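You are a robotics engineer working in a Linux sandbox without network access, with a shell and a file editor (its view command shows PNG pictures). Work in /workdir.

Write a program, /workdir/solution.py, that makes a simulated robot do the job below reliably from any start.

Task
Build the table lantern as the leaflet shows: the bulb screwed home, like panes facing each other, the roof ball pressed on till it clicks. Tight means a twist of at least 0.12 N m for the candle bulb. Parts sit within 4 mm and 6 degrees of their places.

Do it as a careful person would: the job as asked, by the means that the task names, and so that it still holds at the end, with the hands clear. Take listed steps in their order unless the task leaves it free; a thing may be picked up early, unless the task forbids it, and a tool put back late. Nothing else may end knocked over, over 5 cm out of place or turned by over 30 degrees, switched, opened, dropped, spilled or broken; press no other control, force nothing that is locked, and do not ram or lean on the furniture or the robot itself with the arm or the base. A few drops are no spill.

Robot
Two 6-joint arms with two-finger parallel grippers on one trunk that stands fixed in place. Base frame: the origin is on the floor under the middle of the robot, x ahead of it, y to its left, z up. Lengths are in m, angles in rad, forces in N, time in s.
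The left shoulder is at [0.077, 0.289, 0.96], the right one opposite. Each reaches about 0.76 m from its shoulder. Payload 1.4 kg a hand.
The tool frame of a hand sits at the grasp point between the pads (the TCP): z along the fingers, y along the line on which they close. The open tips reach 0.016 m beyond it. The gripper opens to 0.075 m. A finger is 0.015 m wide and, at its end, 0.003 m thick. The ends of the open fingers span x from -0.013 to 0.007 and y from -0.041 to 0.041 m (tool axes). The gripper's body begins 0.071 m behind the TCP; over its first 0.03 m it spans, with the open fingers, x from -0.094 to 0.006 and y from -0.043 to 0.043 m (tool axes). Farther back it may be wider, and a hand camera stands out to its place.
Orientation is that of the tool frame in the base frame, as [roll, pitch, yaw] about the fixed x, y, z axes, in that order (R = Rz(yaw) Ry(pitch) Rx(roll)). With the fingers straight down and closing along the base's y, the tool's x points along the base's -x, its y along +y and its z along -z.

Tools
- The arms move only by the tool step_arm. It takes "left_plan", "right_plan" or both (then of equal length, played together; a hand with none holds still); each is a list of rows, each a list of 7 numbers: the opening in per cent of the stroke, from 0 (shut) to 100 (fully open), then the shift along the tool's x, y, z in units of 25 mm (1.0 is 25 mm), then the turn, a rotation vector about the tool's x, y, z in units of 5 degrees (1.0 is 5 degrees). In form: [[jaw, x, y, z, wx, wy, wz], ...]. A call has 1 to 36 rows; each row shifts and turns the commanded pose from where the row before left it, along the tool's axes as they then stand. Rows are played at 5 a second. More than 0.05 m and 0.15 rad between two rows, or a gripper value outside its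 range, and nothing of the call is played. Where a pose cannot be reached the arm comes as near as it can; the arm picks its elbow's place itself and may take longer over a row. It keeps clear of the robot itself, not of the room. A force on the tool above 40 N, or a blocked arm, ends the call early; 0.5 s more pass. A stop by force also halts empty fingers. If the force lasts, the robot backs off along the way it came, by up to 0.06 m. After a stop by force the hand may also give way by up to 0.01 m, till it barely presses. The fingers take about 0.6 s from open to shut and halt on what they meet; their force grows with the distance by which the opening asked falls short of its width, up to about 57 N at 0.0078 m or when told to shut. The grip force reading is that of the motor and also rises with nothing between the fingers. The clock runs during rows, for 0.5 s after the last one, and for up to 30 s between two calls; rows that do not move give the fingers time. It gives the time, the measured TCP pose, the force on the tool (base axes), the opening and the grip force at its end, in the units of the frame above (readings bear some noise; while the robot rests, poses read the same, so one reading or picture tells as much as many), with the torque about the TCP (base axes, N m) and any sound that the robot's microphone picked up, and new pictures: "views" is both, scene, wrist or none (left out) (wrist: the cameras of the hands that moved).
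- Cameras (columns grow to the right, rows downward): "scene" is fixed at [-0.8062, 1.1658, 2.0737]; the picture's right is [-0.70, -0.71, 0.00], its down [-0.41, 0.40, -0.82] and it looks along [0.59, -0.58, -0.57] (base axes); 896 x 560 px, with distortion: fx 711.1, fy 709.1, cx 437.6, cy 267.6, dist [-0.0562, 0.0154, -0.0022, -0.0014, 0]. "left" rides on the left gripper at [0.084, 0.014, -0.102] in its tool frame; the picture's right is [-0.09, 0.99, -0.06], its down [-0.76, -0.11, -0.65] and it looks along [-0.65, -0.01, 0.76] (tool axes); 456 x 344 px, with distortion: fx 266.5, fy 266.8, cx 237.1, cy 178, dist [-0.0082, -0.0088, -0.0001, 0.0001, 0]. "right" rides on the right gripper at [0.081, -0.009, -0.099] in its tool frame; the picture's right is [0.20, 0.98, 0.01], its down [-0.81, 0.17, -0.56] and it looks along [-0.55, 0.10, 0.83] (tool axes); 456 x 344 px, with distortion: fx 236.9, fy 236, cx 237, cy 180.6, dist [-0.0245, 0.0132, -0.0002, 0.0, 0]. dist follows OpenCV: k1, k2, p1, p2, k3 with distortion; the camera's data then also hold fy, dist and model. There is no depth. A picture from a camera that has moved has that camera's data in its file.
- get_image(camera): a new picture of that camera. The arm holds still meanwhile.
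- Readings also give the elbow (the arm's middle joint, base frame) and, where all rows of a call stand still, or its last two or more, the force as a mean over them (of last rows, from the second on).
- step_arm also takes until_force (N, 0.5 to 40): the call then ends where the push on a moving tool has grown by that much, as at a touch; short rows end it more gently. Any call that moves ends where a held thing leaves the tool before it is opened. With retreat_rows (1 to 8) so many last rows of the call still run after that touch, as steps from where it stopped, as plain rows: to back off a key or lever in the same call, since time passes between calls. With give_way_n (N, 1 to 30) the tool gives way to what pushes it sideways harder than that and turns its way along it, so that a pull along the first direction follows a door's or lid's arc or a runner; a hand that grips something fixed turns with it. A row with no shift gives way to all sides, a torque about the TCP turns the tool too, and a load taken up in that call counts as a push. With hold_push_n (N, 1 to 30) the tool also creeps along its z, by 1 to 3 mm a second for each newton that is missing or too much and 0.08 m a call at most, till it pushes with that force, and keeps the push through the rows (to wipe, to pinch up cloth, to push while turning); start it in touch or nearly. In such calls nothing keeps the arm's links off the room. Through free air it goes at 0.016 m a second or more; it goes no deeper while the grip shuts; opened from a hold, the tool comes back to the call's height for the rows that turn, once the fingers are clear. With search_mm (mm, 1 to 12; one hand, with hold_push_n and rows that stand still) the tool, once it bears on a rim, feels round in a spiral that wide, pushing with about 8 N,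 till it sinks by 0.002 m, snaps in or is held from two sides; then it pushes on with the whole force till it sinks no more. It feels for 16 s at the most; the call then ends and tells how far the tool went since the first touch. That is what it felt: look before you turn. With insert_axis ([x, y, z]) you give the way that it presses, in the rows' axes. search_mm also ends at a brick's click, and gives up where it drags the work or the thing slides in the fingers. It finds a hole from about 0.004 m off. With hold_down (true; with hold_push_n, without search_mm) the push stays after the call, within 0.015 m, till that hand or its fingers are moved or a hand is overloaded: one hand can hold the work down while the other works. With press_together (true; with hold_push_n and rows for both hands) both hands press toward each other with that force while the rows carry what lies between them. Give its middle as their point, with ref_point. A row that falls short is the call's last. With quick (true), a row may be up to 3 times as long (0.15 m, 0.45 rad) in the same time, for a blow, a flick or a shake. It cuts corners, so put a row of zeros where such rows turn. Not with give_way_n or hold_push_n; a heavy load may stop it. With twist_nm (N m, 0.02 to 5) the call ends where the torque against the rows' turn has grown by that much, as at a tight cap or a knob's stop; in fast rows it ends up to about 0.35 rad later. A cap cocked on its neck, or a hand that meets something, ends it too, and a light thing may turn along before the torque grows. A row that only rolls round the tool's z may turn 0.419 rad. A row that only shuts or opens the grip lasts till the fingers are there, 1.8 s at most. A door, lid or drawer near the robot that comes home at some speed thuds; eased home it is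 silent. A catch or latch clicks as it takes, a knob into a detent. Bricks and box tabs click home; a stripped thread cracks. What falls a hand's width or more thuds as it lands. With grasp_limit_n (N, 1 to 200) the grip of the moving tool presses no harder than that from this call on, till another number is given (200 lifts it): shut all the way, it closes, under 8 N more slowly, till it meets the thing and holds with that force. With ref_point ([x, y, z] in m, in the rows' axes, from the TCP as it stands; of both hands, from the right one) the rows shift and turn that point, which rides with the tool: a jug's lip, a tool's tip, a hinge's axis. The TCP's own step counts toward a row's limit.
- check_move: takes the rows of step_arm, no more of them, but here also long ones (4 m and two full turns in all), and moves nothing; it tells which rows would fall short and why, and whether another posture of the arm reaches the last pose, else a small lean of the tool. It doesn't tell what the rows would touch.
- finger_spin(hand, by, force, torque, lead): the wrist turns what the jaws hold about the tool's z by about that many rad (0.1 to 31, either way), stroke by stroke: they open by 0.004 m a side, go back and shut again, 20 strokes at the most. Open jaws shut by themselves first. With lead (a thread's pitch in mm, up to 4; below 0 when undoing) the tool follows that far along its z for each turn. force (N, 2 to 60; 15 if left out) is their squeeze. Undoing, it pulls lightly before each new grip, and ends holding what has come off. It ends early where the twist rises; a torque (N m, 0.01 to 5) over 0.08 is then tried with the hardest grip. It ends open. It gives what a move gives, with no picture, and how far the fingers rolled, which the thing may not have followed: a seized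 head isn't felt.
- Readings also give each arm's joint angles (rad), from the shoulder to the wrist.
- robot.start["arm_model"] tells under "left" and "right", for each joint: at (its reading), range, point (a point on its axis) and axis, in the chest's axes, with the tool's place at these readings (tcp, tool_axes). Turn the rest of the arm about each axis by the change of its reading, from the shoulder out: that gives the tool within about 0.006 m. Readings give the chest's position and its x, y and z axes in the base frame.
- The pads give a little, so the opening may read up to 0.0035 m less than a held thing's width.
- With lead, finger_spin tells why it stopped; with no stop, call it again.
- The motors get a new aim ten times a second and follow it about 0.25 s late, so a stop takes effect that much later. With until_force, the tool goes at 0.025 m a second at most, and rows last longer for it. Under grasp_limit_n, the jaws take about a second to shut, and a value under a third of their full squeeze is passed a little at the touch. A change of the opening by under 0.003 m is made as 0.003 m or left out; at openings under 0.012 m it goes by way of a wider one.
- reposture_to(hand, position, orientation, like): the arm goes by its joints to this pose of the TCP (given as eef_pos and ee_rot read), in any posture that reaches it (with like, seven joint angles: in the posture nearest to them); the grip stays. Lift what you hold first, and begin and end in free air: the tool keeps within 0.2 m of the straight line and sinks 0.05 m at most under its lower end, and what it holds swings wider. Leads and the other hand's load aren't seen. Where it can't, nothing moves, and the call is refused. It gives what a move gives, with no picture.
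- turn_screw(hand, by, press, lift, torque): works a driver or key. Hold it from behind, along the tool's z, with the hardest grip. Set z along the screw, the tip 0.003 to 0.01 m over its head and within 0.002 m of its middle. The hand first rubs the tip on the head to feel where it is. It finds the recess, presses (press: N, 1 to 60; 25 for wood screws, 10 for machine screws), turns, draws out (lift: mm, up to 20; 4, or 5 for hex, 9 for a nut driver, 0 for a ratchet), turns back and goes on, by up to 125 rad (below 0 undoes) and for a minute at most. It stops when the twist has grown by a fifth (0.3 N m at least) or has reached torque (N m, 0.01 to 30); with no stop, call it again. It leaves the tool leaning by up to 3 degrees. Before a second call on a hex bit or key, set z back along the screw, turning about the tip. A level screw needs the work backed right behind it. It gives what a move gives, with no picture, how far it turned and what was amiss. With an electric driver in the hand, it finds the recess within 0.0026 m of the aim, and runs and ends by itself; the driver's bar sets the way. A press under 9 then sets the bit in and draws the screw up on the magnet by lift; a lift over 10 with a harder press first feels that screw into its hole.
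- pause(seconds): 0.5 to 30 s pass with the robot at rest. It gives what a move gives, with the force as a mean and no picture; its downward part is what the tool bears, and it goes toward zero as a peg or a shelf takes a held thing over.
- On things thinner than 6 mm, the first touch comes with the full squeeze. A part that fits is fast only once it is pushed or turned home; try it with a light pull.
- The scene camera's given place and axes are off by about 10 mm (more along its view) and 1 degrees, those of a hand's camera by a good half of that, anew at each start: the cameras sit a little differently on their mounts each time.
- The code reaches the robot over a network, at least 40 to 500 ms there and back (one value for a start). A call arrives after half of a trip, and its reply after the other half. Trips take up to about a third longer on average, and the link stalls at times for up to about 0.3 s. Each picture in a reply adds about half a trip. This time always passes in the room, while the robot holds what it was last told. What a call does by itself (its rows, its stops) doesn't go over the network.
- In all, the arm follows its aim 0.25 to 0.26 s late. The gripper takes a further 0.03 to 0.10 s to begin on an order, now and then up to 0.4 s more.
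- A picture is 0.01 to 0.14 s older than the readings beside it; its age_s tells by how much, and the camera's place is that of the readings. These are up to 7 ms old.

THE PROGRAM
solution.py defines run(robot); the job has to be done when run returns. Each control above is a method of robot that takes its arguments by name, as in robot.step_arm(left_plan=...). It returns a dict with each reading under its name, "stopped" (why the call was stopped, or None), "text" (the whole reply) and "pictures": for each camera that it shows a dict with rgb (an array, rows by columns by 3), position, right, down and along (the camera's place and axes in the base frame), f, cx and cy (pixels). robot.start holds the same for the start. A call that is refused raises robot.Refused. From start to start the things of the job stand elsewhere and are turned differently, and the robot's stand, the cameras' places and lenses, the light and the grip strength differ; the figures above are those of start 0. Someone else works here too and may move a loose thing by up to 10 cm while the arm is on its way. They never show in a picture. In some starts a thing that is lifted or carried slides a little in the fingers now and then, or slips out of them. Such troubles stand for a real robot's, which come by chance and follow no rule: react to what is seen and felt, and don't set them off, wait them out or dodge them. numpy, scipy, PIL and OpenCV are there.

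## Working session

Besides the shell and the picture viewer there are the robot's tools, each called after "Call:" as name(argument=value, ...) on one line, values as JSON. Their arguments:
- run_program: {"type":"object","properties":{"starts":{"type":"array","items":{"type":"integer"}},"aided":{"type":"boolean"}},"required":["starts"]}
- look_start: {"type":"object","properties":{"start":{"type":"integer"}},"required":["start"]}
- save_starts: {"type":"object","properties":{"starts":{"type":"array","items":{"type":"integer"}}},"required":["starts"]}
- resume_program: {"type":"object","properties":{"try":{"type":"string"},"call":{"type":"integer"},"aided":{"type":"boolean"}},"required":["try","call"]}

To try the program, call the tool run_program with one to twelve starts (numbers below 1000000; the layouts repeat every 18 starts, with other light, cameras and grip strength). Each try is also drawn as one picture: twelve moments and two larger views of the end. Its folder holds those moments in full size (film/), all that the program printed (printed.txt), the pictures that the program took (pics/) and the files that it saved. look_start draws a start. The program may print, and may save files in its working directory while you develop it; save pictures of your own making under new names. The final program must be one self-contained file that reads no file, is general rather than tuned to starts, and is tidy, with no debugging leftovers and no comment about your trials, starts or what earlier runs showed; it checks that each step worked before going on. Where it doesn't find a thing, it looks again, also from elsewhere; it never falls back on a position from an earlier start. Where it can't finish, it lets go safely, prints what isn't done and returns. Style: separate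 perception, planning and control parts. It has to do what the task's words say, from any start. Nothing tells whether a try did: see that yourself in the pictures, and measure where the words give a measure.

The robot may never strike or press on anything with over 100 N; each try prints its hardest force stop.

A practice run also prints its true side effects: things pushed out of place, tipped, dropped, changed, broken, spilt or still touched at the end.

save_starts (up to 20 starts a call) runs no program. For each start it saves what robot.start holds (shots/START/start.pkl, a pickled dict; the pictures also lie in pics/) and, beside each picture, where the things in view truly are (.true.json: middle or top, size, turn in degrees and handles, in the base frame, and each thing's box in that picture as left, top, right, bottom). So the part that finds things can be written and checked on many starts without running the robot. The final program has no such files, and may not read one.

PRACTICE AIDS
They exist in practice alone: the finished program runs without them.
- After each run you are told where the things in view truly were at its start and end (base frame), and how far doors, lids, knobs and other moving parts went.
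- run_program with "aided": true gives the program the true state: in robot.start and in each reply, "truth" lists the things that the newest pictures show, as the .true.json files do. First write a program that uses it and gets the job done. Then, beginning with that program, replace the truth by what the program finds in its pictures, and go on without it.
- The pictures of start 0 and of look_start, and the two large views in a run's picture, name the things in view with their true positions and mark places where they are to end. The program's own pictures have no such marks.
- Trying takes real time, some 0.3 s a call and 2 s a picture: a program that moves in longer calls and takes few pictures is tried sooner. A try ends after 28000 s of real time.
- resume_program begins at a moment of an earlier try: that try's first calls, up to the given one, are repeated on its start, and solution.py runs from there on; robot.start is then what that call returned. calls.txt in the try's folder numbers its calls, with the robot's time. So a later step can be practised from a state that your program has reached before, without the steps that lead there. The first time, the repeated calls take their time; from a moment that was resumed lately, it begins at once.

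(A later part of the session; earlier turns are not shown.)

View /workdir/dev/a.png

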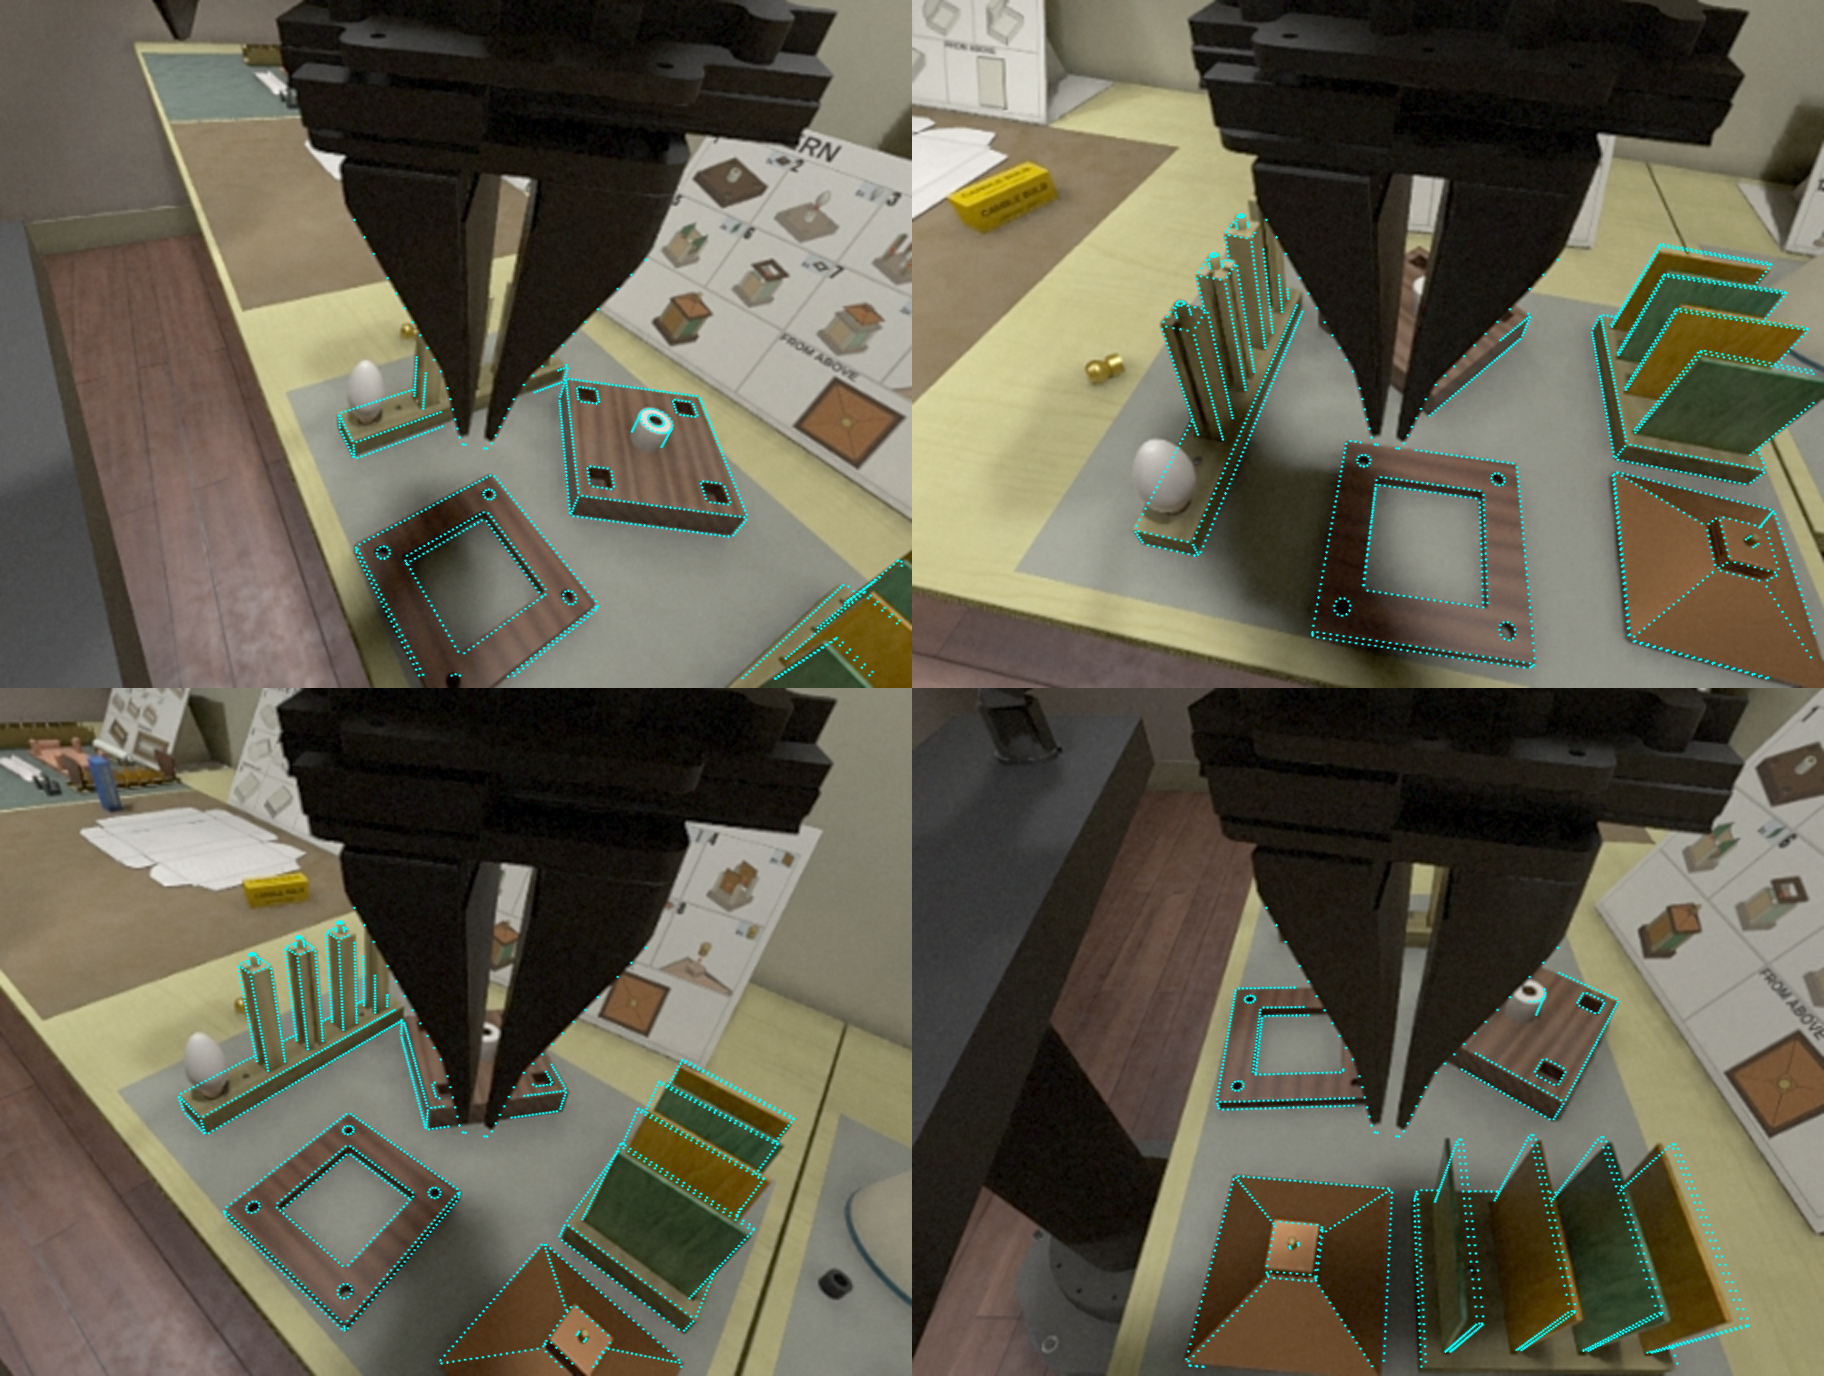

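```bash
cd /workdir && cut -c1-190 runs/027_start1/log.txt | sed -n 20,100p
```

```text
[19]    . r 23  t60 [ 399.6 -299.3 1001.7] [-3.7, -0.2, -2.0] [0.0, -0.05, -0.05] w3.0 0.2
[20] look r scen 0.00/0
[21]    . r 15  t64 [ 399.8 -339.5 1031.3] [1.8, 0.3, 1.3] [0.06, -0.02, -0.04] w3.0 0.0
[22] look r scen 0.00/0
[23]    . r 28  t70 [ 335.7 -400.7 1035.7] [5.6, -1.6, 3.4] [-0.01, 0.04, -0.03] w3.0 0.1
[23] choose frame 0.99 -> 50.0 [308.3 -51.7 738.3   0.   -0.   83.3]
[23] choose plinth 0.87 -> 207.4 [ 512.6 -115.2  741.9    0.     0.    31.8]
[23] choose roof 0.94 -> 238.7 [ 275.  -249.5  743.     0.1    0.    76.5]
[23] choose post rack 0.86 0.66 0.23 0.21 -> 416.2 [410.5  95.  744.5   0.1   0.1  -7.1]
[23] choose pane rack 0.71 0.53 -> 243.3 [ 431.9 -279.5  743.6    0.1   -0.1  173.2]
[23] choose pane rack 0.80 0.81 0.90 -> 229.1 [ 426.  -279.3  742.7    0.1   -0.1  173.1]
[23] choose pane rack -> 0 [ 426.4 -278.9  741.7    0.2   -0.2  173.1]
[23] choose ball 0.35 0.43 0.51 0.54 0.61 0.44 0.42 0.47 0.45 0.64 0.58 0.51 0.51 -> 30.2 [416.9 221.3 751.6  66.8  67.  -71. ]
[23] scale 1.007 [-1.69 -0.44 -0.22  2.7  -2.08 -1.92] [-0.07 -0.97  0.38 -0.1  -2.7   3.52] ['green', 'green', 'amber', 'amber']
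[23] STEP 1 setting the plinth within reach cpu 24
[23] REACH frame right cost 1.2 [ -0.  -54.5  20.4   0.  150.   -0. ] tilt 30 w 28.2
[24]    . r 24  t98 [ 407.5 -213.8  941.1] [0.9, 0.3, 2.4] [-0.04, 0.1, -0.04] w46.5 0.0
[25]    . r 23  t103 [354.1 -67.1 793.7] [1.1, -0.3, 1.8] [-0.05, 0.04, -0.08] w46.5 0.0
[26] look r scen 0.88/293 frame 0.90/255 d[-0.6  0.2 -0.  -0.   0.   0.1]
[27]    . r 6  t105 [353.6 -47.6 759.8] [-2.3, -1.6, 1.7] [-0.06, 0.04, 0.0] w46.5 0.0
[28] look r scen 0.87/187 frame 0.82/232 d[-0.1  0.1  0.  -0.   0.  -0. ]
[29]    . r 5  t107 [354.  -46.8 759.8] [-1.4, -1.3, 1.1] [-0.07, 0.01, -0.01] w46.5 0.0
[30]    . r 5  t109 [356.6 -46.3 760.1] [-0.3, -0.8, 1.6] [-0.03, 0.02, -0.06] w46.5 0.0
[30] grasp err [-0.3 -1.2 -0.   0.2 -0.1 -0.2] TRUTH [0.297, -0.044, 0.743] est-true [-3.  7.  5.] yaw -98.0 tilt 0
[31]    . r 3 {'grasp_limit_n': 200} t110 [356.3 -46.  760.1] [-2.9, -1.1, 0.8] [-0.03, 0.02, 0.03] w27.6 60.0
[32]    . r 6  t112 [354.1 -48.5 767.5] [0.0, 0.7, -3.1] [0.03, -0.04, -0.03] w27.6 60.3
[33] look r scen 0.89/197 frame 0.87/224 d[ 0.1  0.2  0.3  0.7 -0.3  0.1]
[33] in hand [ 0.7  0.   0.2 -0.6 -0.3  0.2]
[33] PLACE frame on plinth [ 515.9 -106.5  771.9    0.1    0.4  -57.3]
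[34]    . r 36  t120 [499.4 -77.6 982.8] [-6.4, -3.6, -3.5] [-0.02, -0.07, 0.02] w27.6 60.2
[35]    . r 36  t128 [ 467.9 -143.9  811.2] [-0.2, 1.5, 0.3] [0.03, 0.07, -0.05] w27.6 60.2
[36] look r scen 0.87/365 frame 0.88/221 d[-0.1 -0.1  0.2 -0.1  0.1 -0.3]
[36] in hand [ 0.8 -0.1 -0.2 -0.4 -0.2  0.5]
[37]    . r 7  t131 [ 470.6 -143.3  794.5] [-2.1, -0.9, 3.5] [0.1, -0.1, 0.0] w27.6 60.2
[37] lowered [-0.8 -2.3 -1.  -0.4  0.3  0. ]
[38]    . r 5  t132 [ 470.6 -142.9  794.8] [-0.8, -0.8, 0.7] [0.12, -0.14, 0.05] w27.6 59.6
[39]    . r 3 {'grasp_limit_n': 200} t134 [ 470.6 -142.8  794.8] [-0.5, 0.2, 0.1] [-0.04, 0.0, 0.02] w39.5 0.1
[40]    . r 6  t136 [ 459.5 -128.3  823.4] [0.0, -1.5, -2.8] [0.05, -0.01, 0.05] w39.5 0.1
[41] look r scen 0.89/417 frame 0.85/237 d[ 0.2 -0.1  0.6  0.1 -0.2 -0.1]
[41] SITS frame True [-1.2 -2.2 -0.1 -0.2  0.   0.1] TRUTH [0.518, -0.117, 0.775] est-true [-4. 11.  3.] yaw 122.0 tilt 0
[41] REACH plinth right cost 0.4 [   0.     0.    53.6 -127.3  127.3    0. ] tilt 0 w 30.4
[42]    . r 30  t143 [ 476.1 -117.8  864.6] [-0.1, 0.0, -0.9] [0.04, -0.03, -0.07] w48.5 0.0
[43]    . r 29  t149 [ 523.2 -107.2  833.6] [-0.5, -0.8, 0.6] [-0.02, -0.02, -0.05] w48.5 0.0
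[44] look r scen 0.84/144 plinth 0.81/435 d[ 1.   0.  -0.   0.  -0.  -0.1]
[45]    . r 5  t151 [ 522.1 -107.6  832.1] [-2.8, -2.0, -0.1] [-0.01, -0.03, 0.0] w48.5 0.0
[46]    . r 6  t153 [ 521.4 -106.9  798.2] [-0.1, -0.5, 0.4] [0.01, 0.02, -0.06] w48.5 0.1
[47] look r scen 1.00/34 plinth 0.74/462 d[ 0.2 -0.1 -0.  -0.  -0.  -0.1]
[48]    . r 5  t155 [ 522.4 -106.9  794.3] [-1.6, -0.5, -0.6] [0.0, 0.01, 0.0] w48.5 0.0
[49]    . r 5  t157 [ 521.5 -106.8  794.1] [4.1, 2.4, -1.1] [0.0, 0.0, -0.01] w48.5 0.1
[50]    . r 5  t158 [ 522.3 -106.7  796.1] [-3.9, -1.1, -1.0] [0.01, -0.02, -0.01] w48.5 0.1
[50] grasp err [-0.2  0.2 -0.6 -0.2 -0.1 -0.1] TRUTH [0.52, -0.116, 0.767] est-true [-2. 11.  2.] yaw -148.0 tilt 0
[51]    . r 3 {'grasp_limit_n': 200} t160 [ 522.8 -106.4  796.2] [-1.0, -0.3, -0.1] [0.15, -0.15, 0.08] w31.4 59.8
[52]    . r 6  t162 [ 523.6 -106.9  797.2] [-0.3, -0.9, -6.3] [-0.3, 0.12, -0.09] w31.4 60.4
[53]    . r 6  t163 [ 520.4 -107.6  798.4] [-4.4, -2.3, -9.2] [-0.03, -0.28, 0.0] w31.4 60.0
[54] look r scen 0.77/30 plinth 0.63/434 d[-0.2 -1.3  0.6  0.4  0.2 -1.2]
[54] in hand [ 1.8  0.   0.1 -0.2 -0.3  1.2]
[54] PLACE plinth on table [312.6 -38.6 740.5   0.3   0.3   0. ]
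[55]    . r 22  t169 [453.5 -45.7 989.7] [10.8, 9.0, -7.8] [-0.11, 0.24, 0.12] w31.4 60.4
[56]    . r 22  t174 [316.8 -42.1 800. ] [-3.8, -5.7, -10.6] [0.17, -0.05, 0.04] w31.4 59.4
[57] look r scen 0.97/113 plinth 0.27/433 d[-0.  -0.1 -0.2 -0.   0.   0. ]
[57] in hand [ 1.9  0.   0.3 -0.2 -0.3  1.2]
[58]    . r 6  t177 [317.8 -40.4 797.9] [-3.1, -4.1, -2.3] [0.3, 0.13, 0.08] w31.4 60.3
[58] lowered [-3.9 -2.   1.2 -0.4  0.5  0.1]
[59]    . r 5  t178 [317.  -40.7 797.9] [-0.3, -1.6, -1.6] [0.15, 0.02, 0.02] w31.4 60.3
[60]    . r 3 {'grasp_limit_n': 200} t180 [316.5 -44.2 798.9] [-0.2, 0.0, -0.6] [0.08, 0.03, 0.02] w43.3 0.1
[61]    . r 5  t182 [313.4 -49.3 833.5] [-0.6, -1.5, -3.2] [0.05, -0.02, -0.02] w43.3 0.1
[62] look r scen 0.95/155 plinth 0.35/445 d[0. 0. 0. 0. 0. 0.]
[62] SITS plinth False [-4.7 -2.1  0.  -0.   0.  -0. ] TRUTH [0.313, -0.048, 0.767] est-true [-5.  7.  4.] yaw -179.0 tilt 0
[62] SETBACK the plinth does not sit where it should
[63]    . r 13  t186 [306.4 -73.9 892. ] [2.5, 2.9, 0.4] [-0.03, 0.01, -0.02] w4.7 0.0
[64] look r scen 0.89/400 LOST:plinth
[65]    . r 30  t193 [290.8 -38.5 891.7] [0.3, -0.6, 0.5] [0.01, 0.06, 0.06] w4.7 0.0
[66] look r scen 0.90/772 LOST:plinth
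[67]    . r 15  t197 [333.  -58.5 889.9] [-4.7, -2.8, -1.3] [0.01, -0.05, 0.08] w4.7 0.0
[68] look r scen 0.90/482 LOST:plinth
[68] choose plinth 0.45 -> 0 [307.9 -40.7 740.1   0.3   0.4   0. ]
[69]    . r 34  t206 [ 333.5 -410.6 1035.4] [1.1, 0.2, -1.4] [-0.04, -0.04, -0.03] w4.7 0.1
[70]    . l 33  t213 [ 285.2  109.6 1028.5] [-2.3, 2.4, -3.3] [0.01, -0.01, -0.01] w4.7 0.0
[71] look l scen 0.84/499 LOST:plinth
[72]    . l 19  t218 [303.    6.6 977.6] [-2.9, 3.4, -1.4] [0.03, 0.02, -0.04] w4.7 0.1
[73] look l scen 0.86/613 LOST:plinth
```

```bash
cd /workdir && cut -c1-170 runs/027_start9/log.txt | sed -n 22,140p
```

```text
[21] look r scen 0.00/0
[22]    . r 15  t74 [ 400.4 -340.5 1033.3] [1.1, -0.5, 0.2] [0.07, -0.02, -0.02] w3.0 0.1
[23] look r scen 0.00/0
[24]    . r 28  t81 [ 336.  -401.1 1035.9] [0.8, 0.4, -1.6] [-0.05, 0.02, 0.02] w3.0 0.0
[24] choose frame 0.44 -> 0 [  0.   0. 740.   0.   0.   0.]
[24] choose plinth 0.87 -> 32.2 [561.4  12.8 744.2   0.    0.   58.3]
[24] choose frame 0.94 0.55 0.36 0.64 -> 274.8 [464.5 160.3 733.5  -0.    0.1  47.6]
[24] choose roof 0.80 -> 166.5 [253.7  -7.3 735.1  -0.    0.1  36.9]
[24] choose post rack 0.88 0.67 0.58 0.40 -> 371.3 [605.8 168.8 735.3  -0.    0.1 -47.2]
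[24] choose pane rack 0.75 0.58 -> 322.5 [ 369.9 -128.3  735.2    0.1    0.   133.1]
[24] choose pane rack 0.91 0.89 0.87 -> 265.7 [ 372.9 -131.8  735.4    0.1    0.1  133.2]
[24] choose pane rack -> 0 [ 372.9 -131.9  735.7    0.1    0.1  133.2]
[24] choose ball 0.63 0.68 0.46 0.39 0.43 0.39 0.39 0.35 0.36 0.44 0.62 0.83 0.41 -> 29.8 [ 481.4 -152.6  744.    24.8   84.1  -26.6]
[24] scale 1.065 [ 0.81 -0.39 -0.68 -1.4   0.59 -0.17] [ 0.27 -0.46 -0.63  0.1   2.28 -1.07] ['green', 'amber', 'green', 'amber']
[24] STEP 1 setting the plinth within reach cpu 26
[24] REACH frame left cost 1.3 [ -0.  -57.7  20.1   0.  145.   -0. ] tilt 35 w 29.8
[25]    . l 21  t110 [457.5 284.5 926.9] [-4.9, 1.4, -1.9] [-0.11, 0.04, -0.05] w48.3 0.1
[26]    . l 21  t115 [487.2 109.6 785.1] [-4.6, 3.1, 0.7] [-0.05, 0.06, 0.01] w48.3 0.1
[27] look l scen 0.93/409 frame 0.92/172 d[-0.1 -1.   0.  -0.  -0.  -0.1]
[28]    . l 6  t117 [505.9 122.7 757.7] [-4.2, 1.4, 2.3] [0.04, 0.0, 0.04] w48.3 0.1
[29] look l scen 0.84/340 frame 0.78/135 d[ 0.1  0.3 -0.   0.  -0.   0.1]
[30]    . l 5  t120 [506.3 124.4 754.7] [-1.2, 0.6, 1.4] [0.06, 0.02, 0.07] w48.3 0.0
[31]    . l 5  t121 [504.8 125.6 752.5] [-1.0, -0.1, -0.1] [-0.01, 0.0, 0.0] w48.3 0.1
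[32]    . l 5  t123 [505.4 126.4 752.3] [0.8, -1.7, -0.5] [0.04, 0.01, -0.04] w48.3 0.1
[33]    . l 5  t125 [504.8 125.9 752.1] [4.2, -1.9, -1.5] [-0.04, 0.05, 0.02] w48.3 0.1
[33] grasp err [ 0.6 -1.3  0.6  0.1  0.  -0. ] TRUTH [0.46, 0.161, 0.742] est-true [ 6. -4. -2.] yaw -132.0 tilt 0
[34]    . l 3 {'grasp_limit_n': 200} t126 [504.7 126.  752.1] [2.6, -1.2, 0.2] [-0.02, -0.05, 0.02] w28.9 57.9
[35]    . l 6  t128 [503.5 125.9 756.7] [0.1, 0.0, -3.5] [-0.02, -0.06, -0.02] w28.9 58.1
[36] look l scen 0.88/323 frame 0.84/143 d[-0.2  0.   0.5  0.2  0.2  0.2]
[36] in hand [-0.7 -0.  -0.8 -0.3  0.1 -0.1]
[36] PLACE frame on plinth [582.  -14.7 766.3  -0.1   0.2 -32.6]
[37]    . l 35  t137 [547.1 -54.7 802.2] [-4.0, 3.1, -0.2] [-0.04, 0.12, 0.04] w28.9 58.0
[38] look l scen 0.77/75 frame 0.87/137 d[ 0.1  0.1 -0.1 -0.  -0.   0. ]
[38] in hand [-0.8  0.1 -0.7 -0.3  0.1 -0.1]
[39]    . l 6  t140 [549.4 -55.8 785.9] [-0.1, -0.1, 1.6] [0.01, 0.12, 0.04] w28.9 58.2
[39] lowered [ 0.6  0.4 -0.4  0.1  0.   0.1]
[40]    . l 5  t141 [549.4 -56.6 786.9] [11.0, -7.0, 0.0] [0.11, 0.24, 0.02] w28.9 58.4
[41]    . l 3 {'grasp_limit_n': 200} t143 [550.2 -55.8 786.5] [0.7, -0.3, -1.0] [0.02, -0.02, 0.01] w40.9 0.1
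[42]    . l 6  t145 [532.9 -45.5 816.7] [6.3, -3.6, -1.4] [0.01, 0.05, -0.06] w40.9 0.0
[43] look l scen 0.81/123 frame 0.92/151 d[ 0.4 -0.1 -0.9 -0.   0.1 -0.1]
[43] SITS frame True [ 1.8 -0.4 -0.4 -0.1 -0.  -0.2] TRUTH [0.578, -0.009, 0.776] est-true [ 4. -6. -3.] yaw 148.0 tilt 0
[43] REACH plinth right cost 0.7 [  0.    0.   56.3  58.  140.  -15.5] tilt 30 w 31.9
[44]    . l 25  t152 [ 531.1  257.9 1022.9] [7.9, -1.8, 2.1] [0.01, -0.05, 0.06] w40.9 0.0
[45]    . l 24  t158 [ 331.3  399.  1036.5] [1.8, 1.0, 1.4] [0.02, -0.06, -0.04] w40.9 0.0
[46]    . r 24  t163 [ 553.9 -228.9  994.9] [-9.3, -1.9, -4.0] [-0.01, 0.0, 0.05] w50.0 0.0
[47]    . r 24  t169 [562.5 -11.2 826.8] [-4.7, -3.2, 0.9] [-0.04, 0.0, 0.02] w50.0 0.0
[48] look r scen 0.88/379 plinth 0.81/404 d[ 0.4 -0.  -0.   0.   0.  -0. ]
[49]    . r 5  t171 [562.2 -10.2 819.9] [-3.9, -1.5, 0.2] [0.0, 0.03, 0.02] w50.0 0.0
[50]    . r 5  t173 [578.3  -4.9 791.2] [-8.1, -3.2, 1.0] [0.01, -0.05, -0.07] w50.0 0.1
[51] look r scen 0.87/344 plinth 0.80/410 d[-0.1 -0.  -0.   0.   0.   0. ]
[52]    . r 5  t175 [580.2  -5.9 790.7] [-7.1, -3.1, 0.8] [0.04, -0.07, -0.07] w50.0 0.1
[53]    . r 5  t177 [579.8  -9.5 787.3] [8.0, 4.9, -0.2] [-0.04, 0.06, -0.08] w50.0 0.1
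[54]    . r 5  t179 [579.6  -9.6 787. ] [6.8, 4.5, -0.2] [0.02, 0.01, -0.08] w50.0 0.0
[55]    . r 5  t181 [578.1  -8.4 787.5] [0.2, -0.8, -1.1] [0.02, -0.01, 0.01] w50.0 0.1
[55] grasp err [ 2.5  1.1  0.8 -0.1  0.2 -0.1] TRUTH [0.577, -0.008, 0.767] est-true [ 4. -6. -3.] yaw -122.0 tilt 0
[56]    . r 3 {'grasp_limit_n': 200} t182 [578.8  -8.4 791.4] [6.6, 4.9, 0.8] [-0.15, 0.03, 0.0] w32.3 58.4
[57]    . r 7  t184 [579.6  -8.7 793.1] [-0.1, 1.2, -5.2] [0.0, 0.07, 0.0] w32.3 58.0
[58]    . r 6  t186 [577.1  -9.  794.6] [7.9, 3.5, -9.6] [0.47, -0.16, 0.03] w32.3 57.7
[59] look r scen 0.84/405 plinth 0.77/418 d[ 0.5 -0.   0.4 -0.3 -0.3  0.2]
[59] in hand [-0.1  0.3  2.  -0.1 -0.4 -0.1]
[59] PLACE plinth on table [412.9  78.1 732.2   0.1   0.3  75. ]
[60]    . r 33  t195 [401.9  74.1 795.7] [3.9, -1.2, -7.7] [0.55, 0.33, 0.14] w32.3 57.5
[61] look r scen 0.63/126 plinth 0.75/416 d[ 1.4 -1.5 -0.1 -1.7 -1.6 -0.1]
[61] in hand [ 0.2  0.3  2.   0.  -2.7 -0. ]
[62]    . r 5  t197 [404.   76.4 794.4] [-5.1, -10.4, -2.7] [0.58, 0.43, 0.2] w32.3 57.8
[63]    . r 6  t199 [404.3  76.6 794. ] [-5.8, -10.5, 0.9] [0.76, 0.3, 0.27] w32.3 58.0
[63] lowered [-7.7  3.   2.8  0.6  1.2  0.5]
[64]    . r 8  t201 [403.8  75.3 792.7] [2.0, 1.0, 2.4] [0.22, 0.32, 0.13] w32.3 57.6
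[65]    . r 3 {'grasp_limit_n': 200} t203 [410.1  84.9 796. ] [1.0, 0.0, -0.5] [0.0, 0.1, 0.08] w44.3 0.0
[66]    . r 5  t205 [399.6  82.7 825.1] [3.8, 3.2, -1.2] [0.04, -0.03, 0.05] w44.3 0.0
[67] look r scen 0.80/194 plinth 0.77/399 d[ 0.6 -1.2  0.   0.   0.   0.6]
[67] SITS plinth False [-8.3  2.   0.  -0.   0.   0.6] TRUTH [0.403, 0.073, 0.767] est-true [ 6. -2. -3.] yaw -104.0 tilt 0
[67] SETBACK the plinth does not sit where it should
[67] REACH plinth left cost 0.4 [   0.     0.    56.4 -173.9   46.6    0. ] tilt 0 w 31.9
[68]    . r 25  t212 [ 484.8 -143.6  968.8] [6.1, 2.3, 0.9] [0.07, -0.07, 0.01] w44.3 0.1
[69]    . r 24  t218 [ 349.5 -398.5 1036.2] [2.4, -0.5, 1.1] [-0.02, -0.04, -0.07] w44.3 0.0
[70]    . l 21  t223 [418.4 269.  939. ] [-2.7, 1.1, 0.1] [-0.01, 0.04, 0.01] w49.8 0.0
[71]    . l 20  t228 [406.9  78.8 825.9] [-0.4, 1.2, 1.3] [0.0, 0.03, 0.03] w49.8 0.0
[72] look l scen 0.38/112 plinth 0.88/369 d[-0.6  0.2  0.   0.   0.   0.1]
[73]    . l 5  t230 [404.3  77.1 824.2] [-1.7, 2.7, 0.4] [0.04, -0.03, -0.01] w49.8 0.0
[74]    . l 5  t232 [404.3  77.2 791.2] [0.5, 0.0, 1.5] [0.0, 0.04, -0.03] w49.8 0.0
[75] look l scen 0.92/66 plinth 0.82/326 d[-0.2 -0.6  0.   0.   0.   0.1]
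[76]    . l 5  t234 [403.7  77.2 789.8] [-2.6, 3.3, 1.9] [0.0, 0.04, -0.04] w49.8 0.1
[76] grasp err [ 0.   0.1  0.4 -0.1  0.   0.3] TRUTH [0.403, 0.073, 0.767] est-true [ 6. -3. -3.] yaw -104.0 tilt 0
[77]    . l 3 {'grasp_limit_n': 200} t236 [403.6  77.5 789.9] [-3.4, 3.3, 1.4] [-0.24, -0.15, -0.04] w32.1 58.0
[78]    . l 7  t238 [404.8  77.9 790.9] [2.1, -1.3, -6.0] [-0.12, -0.01, 0.04] w32.1 58.4
[79]    . l 6  t240 [404.3  78.9 791.6] [-0.4, 0.3, -11.6] [0.02, 0.01, 0.15] w32.1 57.9
[80] look l scen 0.74/53 plinth 0.81/288 d[-1.1  0.5 -0.4  0.4  0.2  0.4]
[80] in hand [-1.1  0.3  0.2  0.2 -0.4 -0.4]
[80] PLACE plinth on table [412.9  90.1 732.1   0.3   0.3  97.5]
[81]    . l 9  t243 [399.5  99.3 800.3] [-3.9, 2.5, -13.9] [0.05, 0.05, -0.04] w32.1 58.2
[82] look l scen 0.54/83 plinth 0.75/277 d[ 0.6 -0.7  0.2 -0.5  0.  -0.5]
[82] in hand [-0.4  0.2 -0.  -0.2 -0.2  0.1]
[83]    . l 6  t246 [405.4  97.1 792.4] [-7.7, 3.8, -7.8] [-0.31, -0.25, -0.09] w32.1 57.5
[83] lowered [-1.3  4.1  1.4  0.8  0.5 -0.3]
[84]    . l 6  t248 [404.5  97.  791.8] [-3.7, 0.8, -4.7] [-0.16, -0.48, -0.07] w32.1 58.0
[85]    . l 3 {'grasp_limit_n': 200} t250 [403.4  96.9 791. ] [-1.5, 0.5, -0.1] [-0.01, -0.02, 0.03] w44.3 0.1
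[86]    . l 5  t251 [411.7  95.6 835.4] [-0.6, -0.9, -2.9] [-0.06, -0.02, 0.06] w44.3 0.1
[87] look l scen 0.69/144 plinth 0.86/353 d[-0.3 -0.2  0.   0.   0.  -0.7]
[87] SITS plinth False [-1.7  5.   0.  -0.  -0.  -0.7] TRUTH [0.403, 0.091, 0.767] est-true [ 5. -3. -3.] yaw -83.0 tilt 0
[87] SETBACK the plinth does not sit where it should
[87] REACH frame right cost 1.2 [ -0.  -57.6  20.4   0.  150.   -0. ] tilt 30 w 29.8
[88]    . l 20  t258 [417.  289.  959.9] [0.8, -0.8, 0.7] [0.06, -0.05, -0.04] w44.3 0.1
[89]    . l 19  t263 [ 328.3  403.  1043.4] [0.9, 0.5, -0.4] [-0.01, -0.06, -0.05] w44.3 0.0
[90]    . r 24  t268 [ 481.1 -160.8  972.8] [0.1, -1.9, 1.1] [0.03, 0.11, 0.05] w47.3 0.0
[91]    . r 23  t274 [391.9  34.7 821.9] [0.7, -1.2, 1.8] [-0.03, 0.09, 0.04] w47.3 0.1
[92] look r scen 0.69/444 frame 0.88/263 d[0. 0. 0. 0. 0. 0.]
[93]    . r 6  t276 [412.   38.3 787.8] [-5.0, -3.6, 0.8] [0.04, -0.05, 0.0] w47.3 0.1
[94] look r scen 0.68/358 frame 0.85/242 d[ 0. -0.  0. -0.  0.  0.]
[95]    . r 5  t278 [412.6  35.9 786. ] [-0.2, 0.9, 0.4] [0.02, -0.04, -0.02] w47.3 0.0
[96]    . r 5  t280 [412.3  34.4 785.7] [-1.7, -2.0, 1.0] [0.07, 0.0, -0.01] w47.3 0.1
[97]    . r 5  t282 [413.6  33.2 785.8] [-3.3, -2.8, -0.5] [0.06, 0.02, -0.07] w47.3 0.0
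[97] grasp err [ 0.8 -0.6  0.5  0.   0.1 -0.2] TRUTH [0.405, 0.091, 0.776] est-true [ 5. -3. -3.] yaw -173.0 tilt 0
[98]    . r 3 {'grasp_limit_n': 200} t284 [413.8  32.3 786. ] [-2.9, -3.6, 1.0] [0.14, -0.07, -0.03] w29.1 57.9
[99]    . r 6  t286 [411.9  30.5 789.6] [0.5, -0.1, -2.9] [0.04, -0.02, 0.05] w29.1 57.9
[100] look r scen 0.75/333 frame 0.84/224 d[0.6 0.2 0.2 0.1 0.5 0.1]
[100] in hand [-1.3  0.1 -0.1 -0.1  0.3  0. ]
[100] PLACE frame on table [592.9 -17.9 730.6  -0.1   0.4 -30. ]
[101]    . r 24  t292 [557.5 -52.1 952.2] [5.7, 4.9, -0.3] [-0.02, 0.06, 0.0] w29.1 58.3
```

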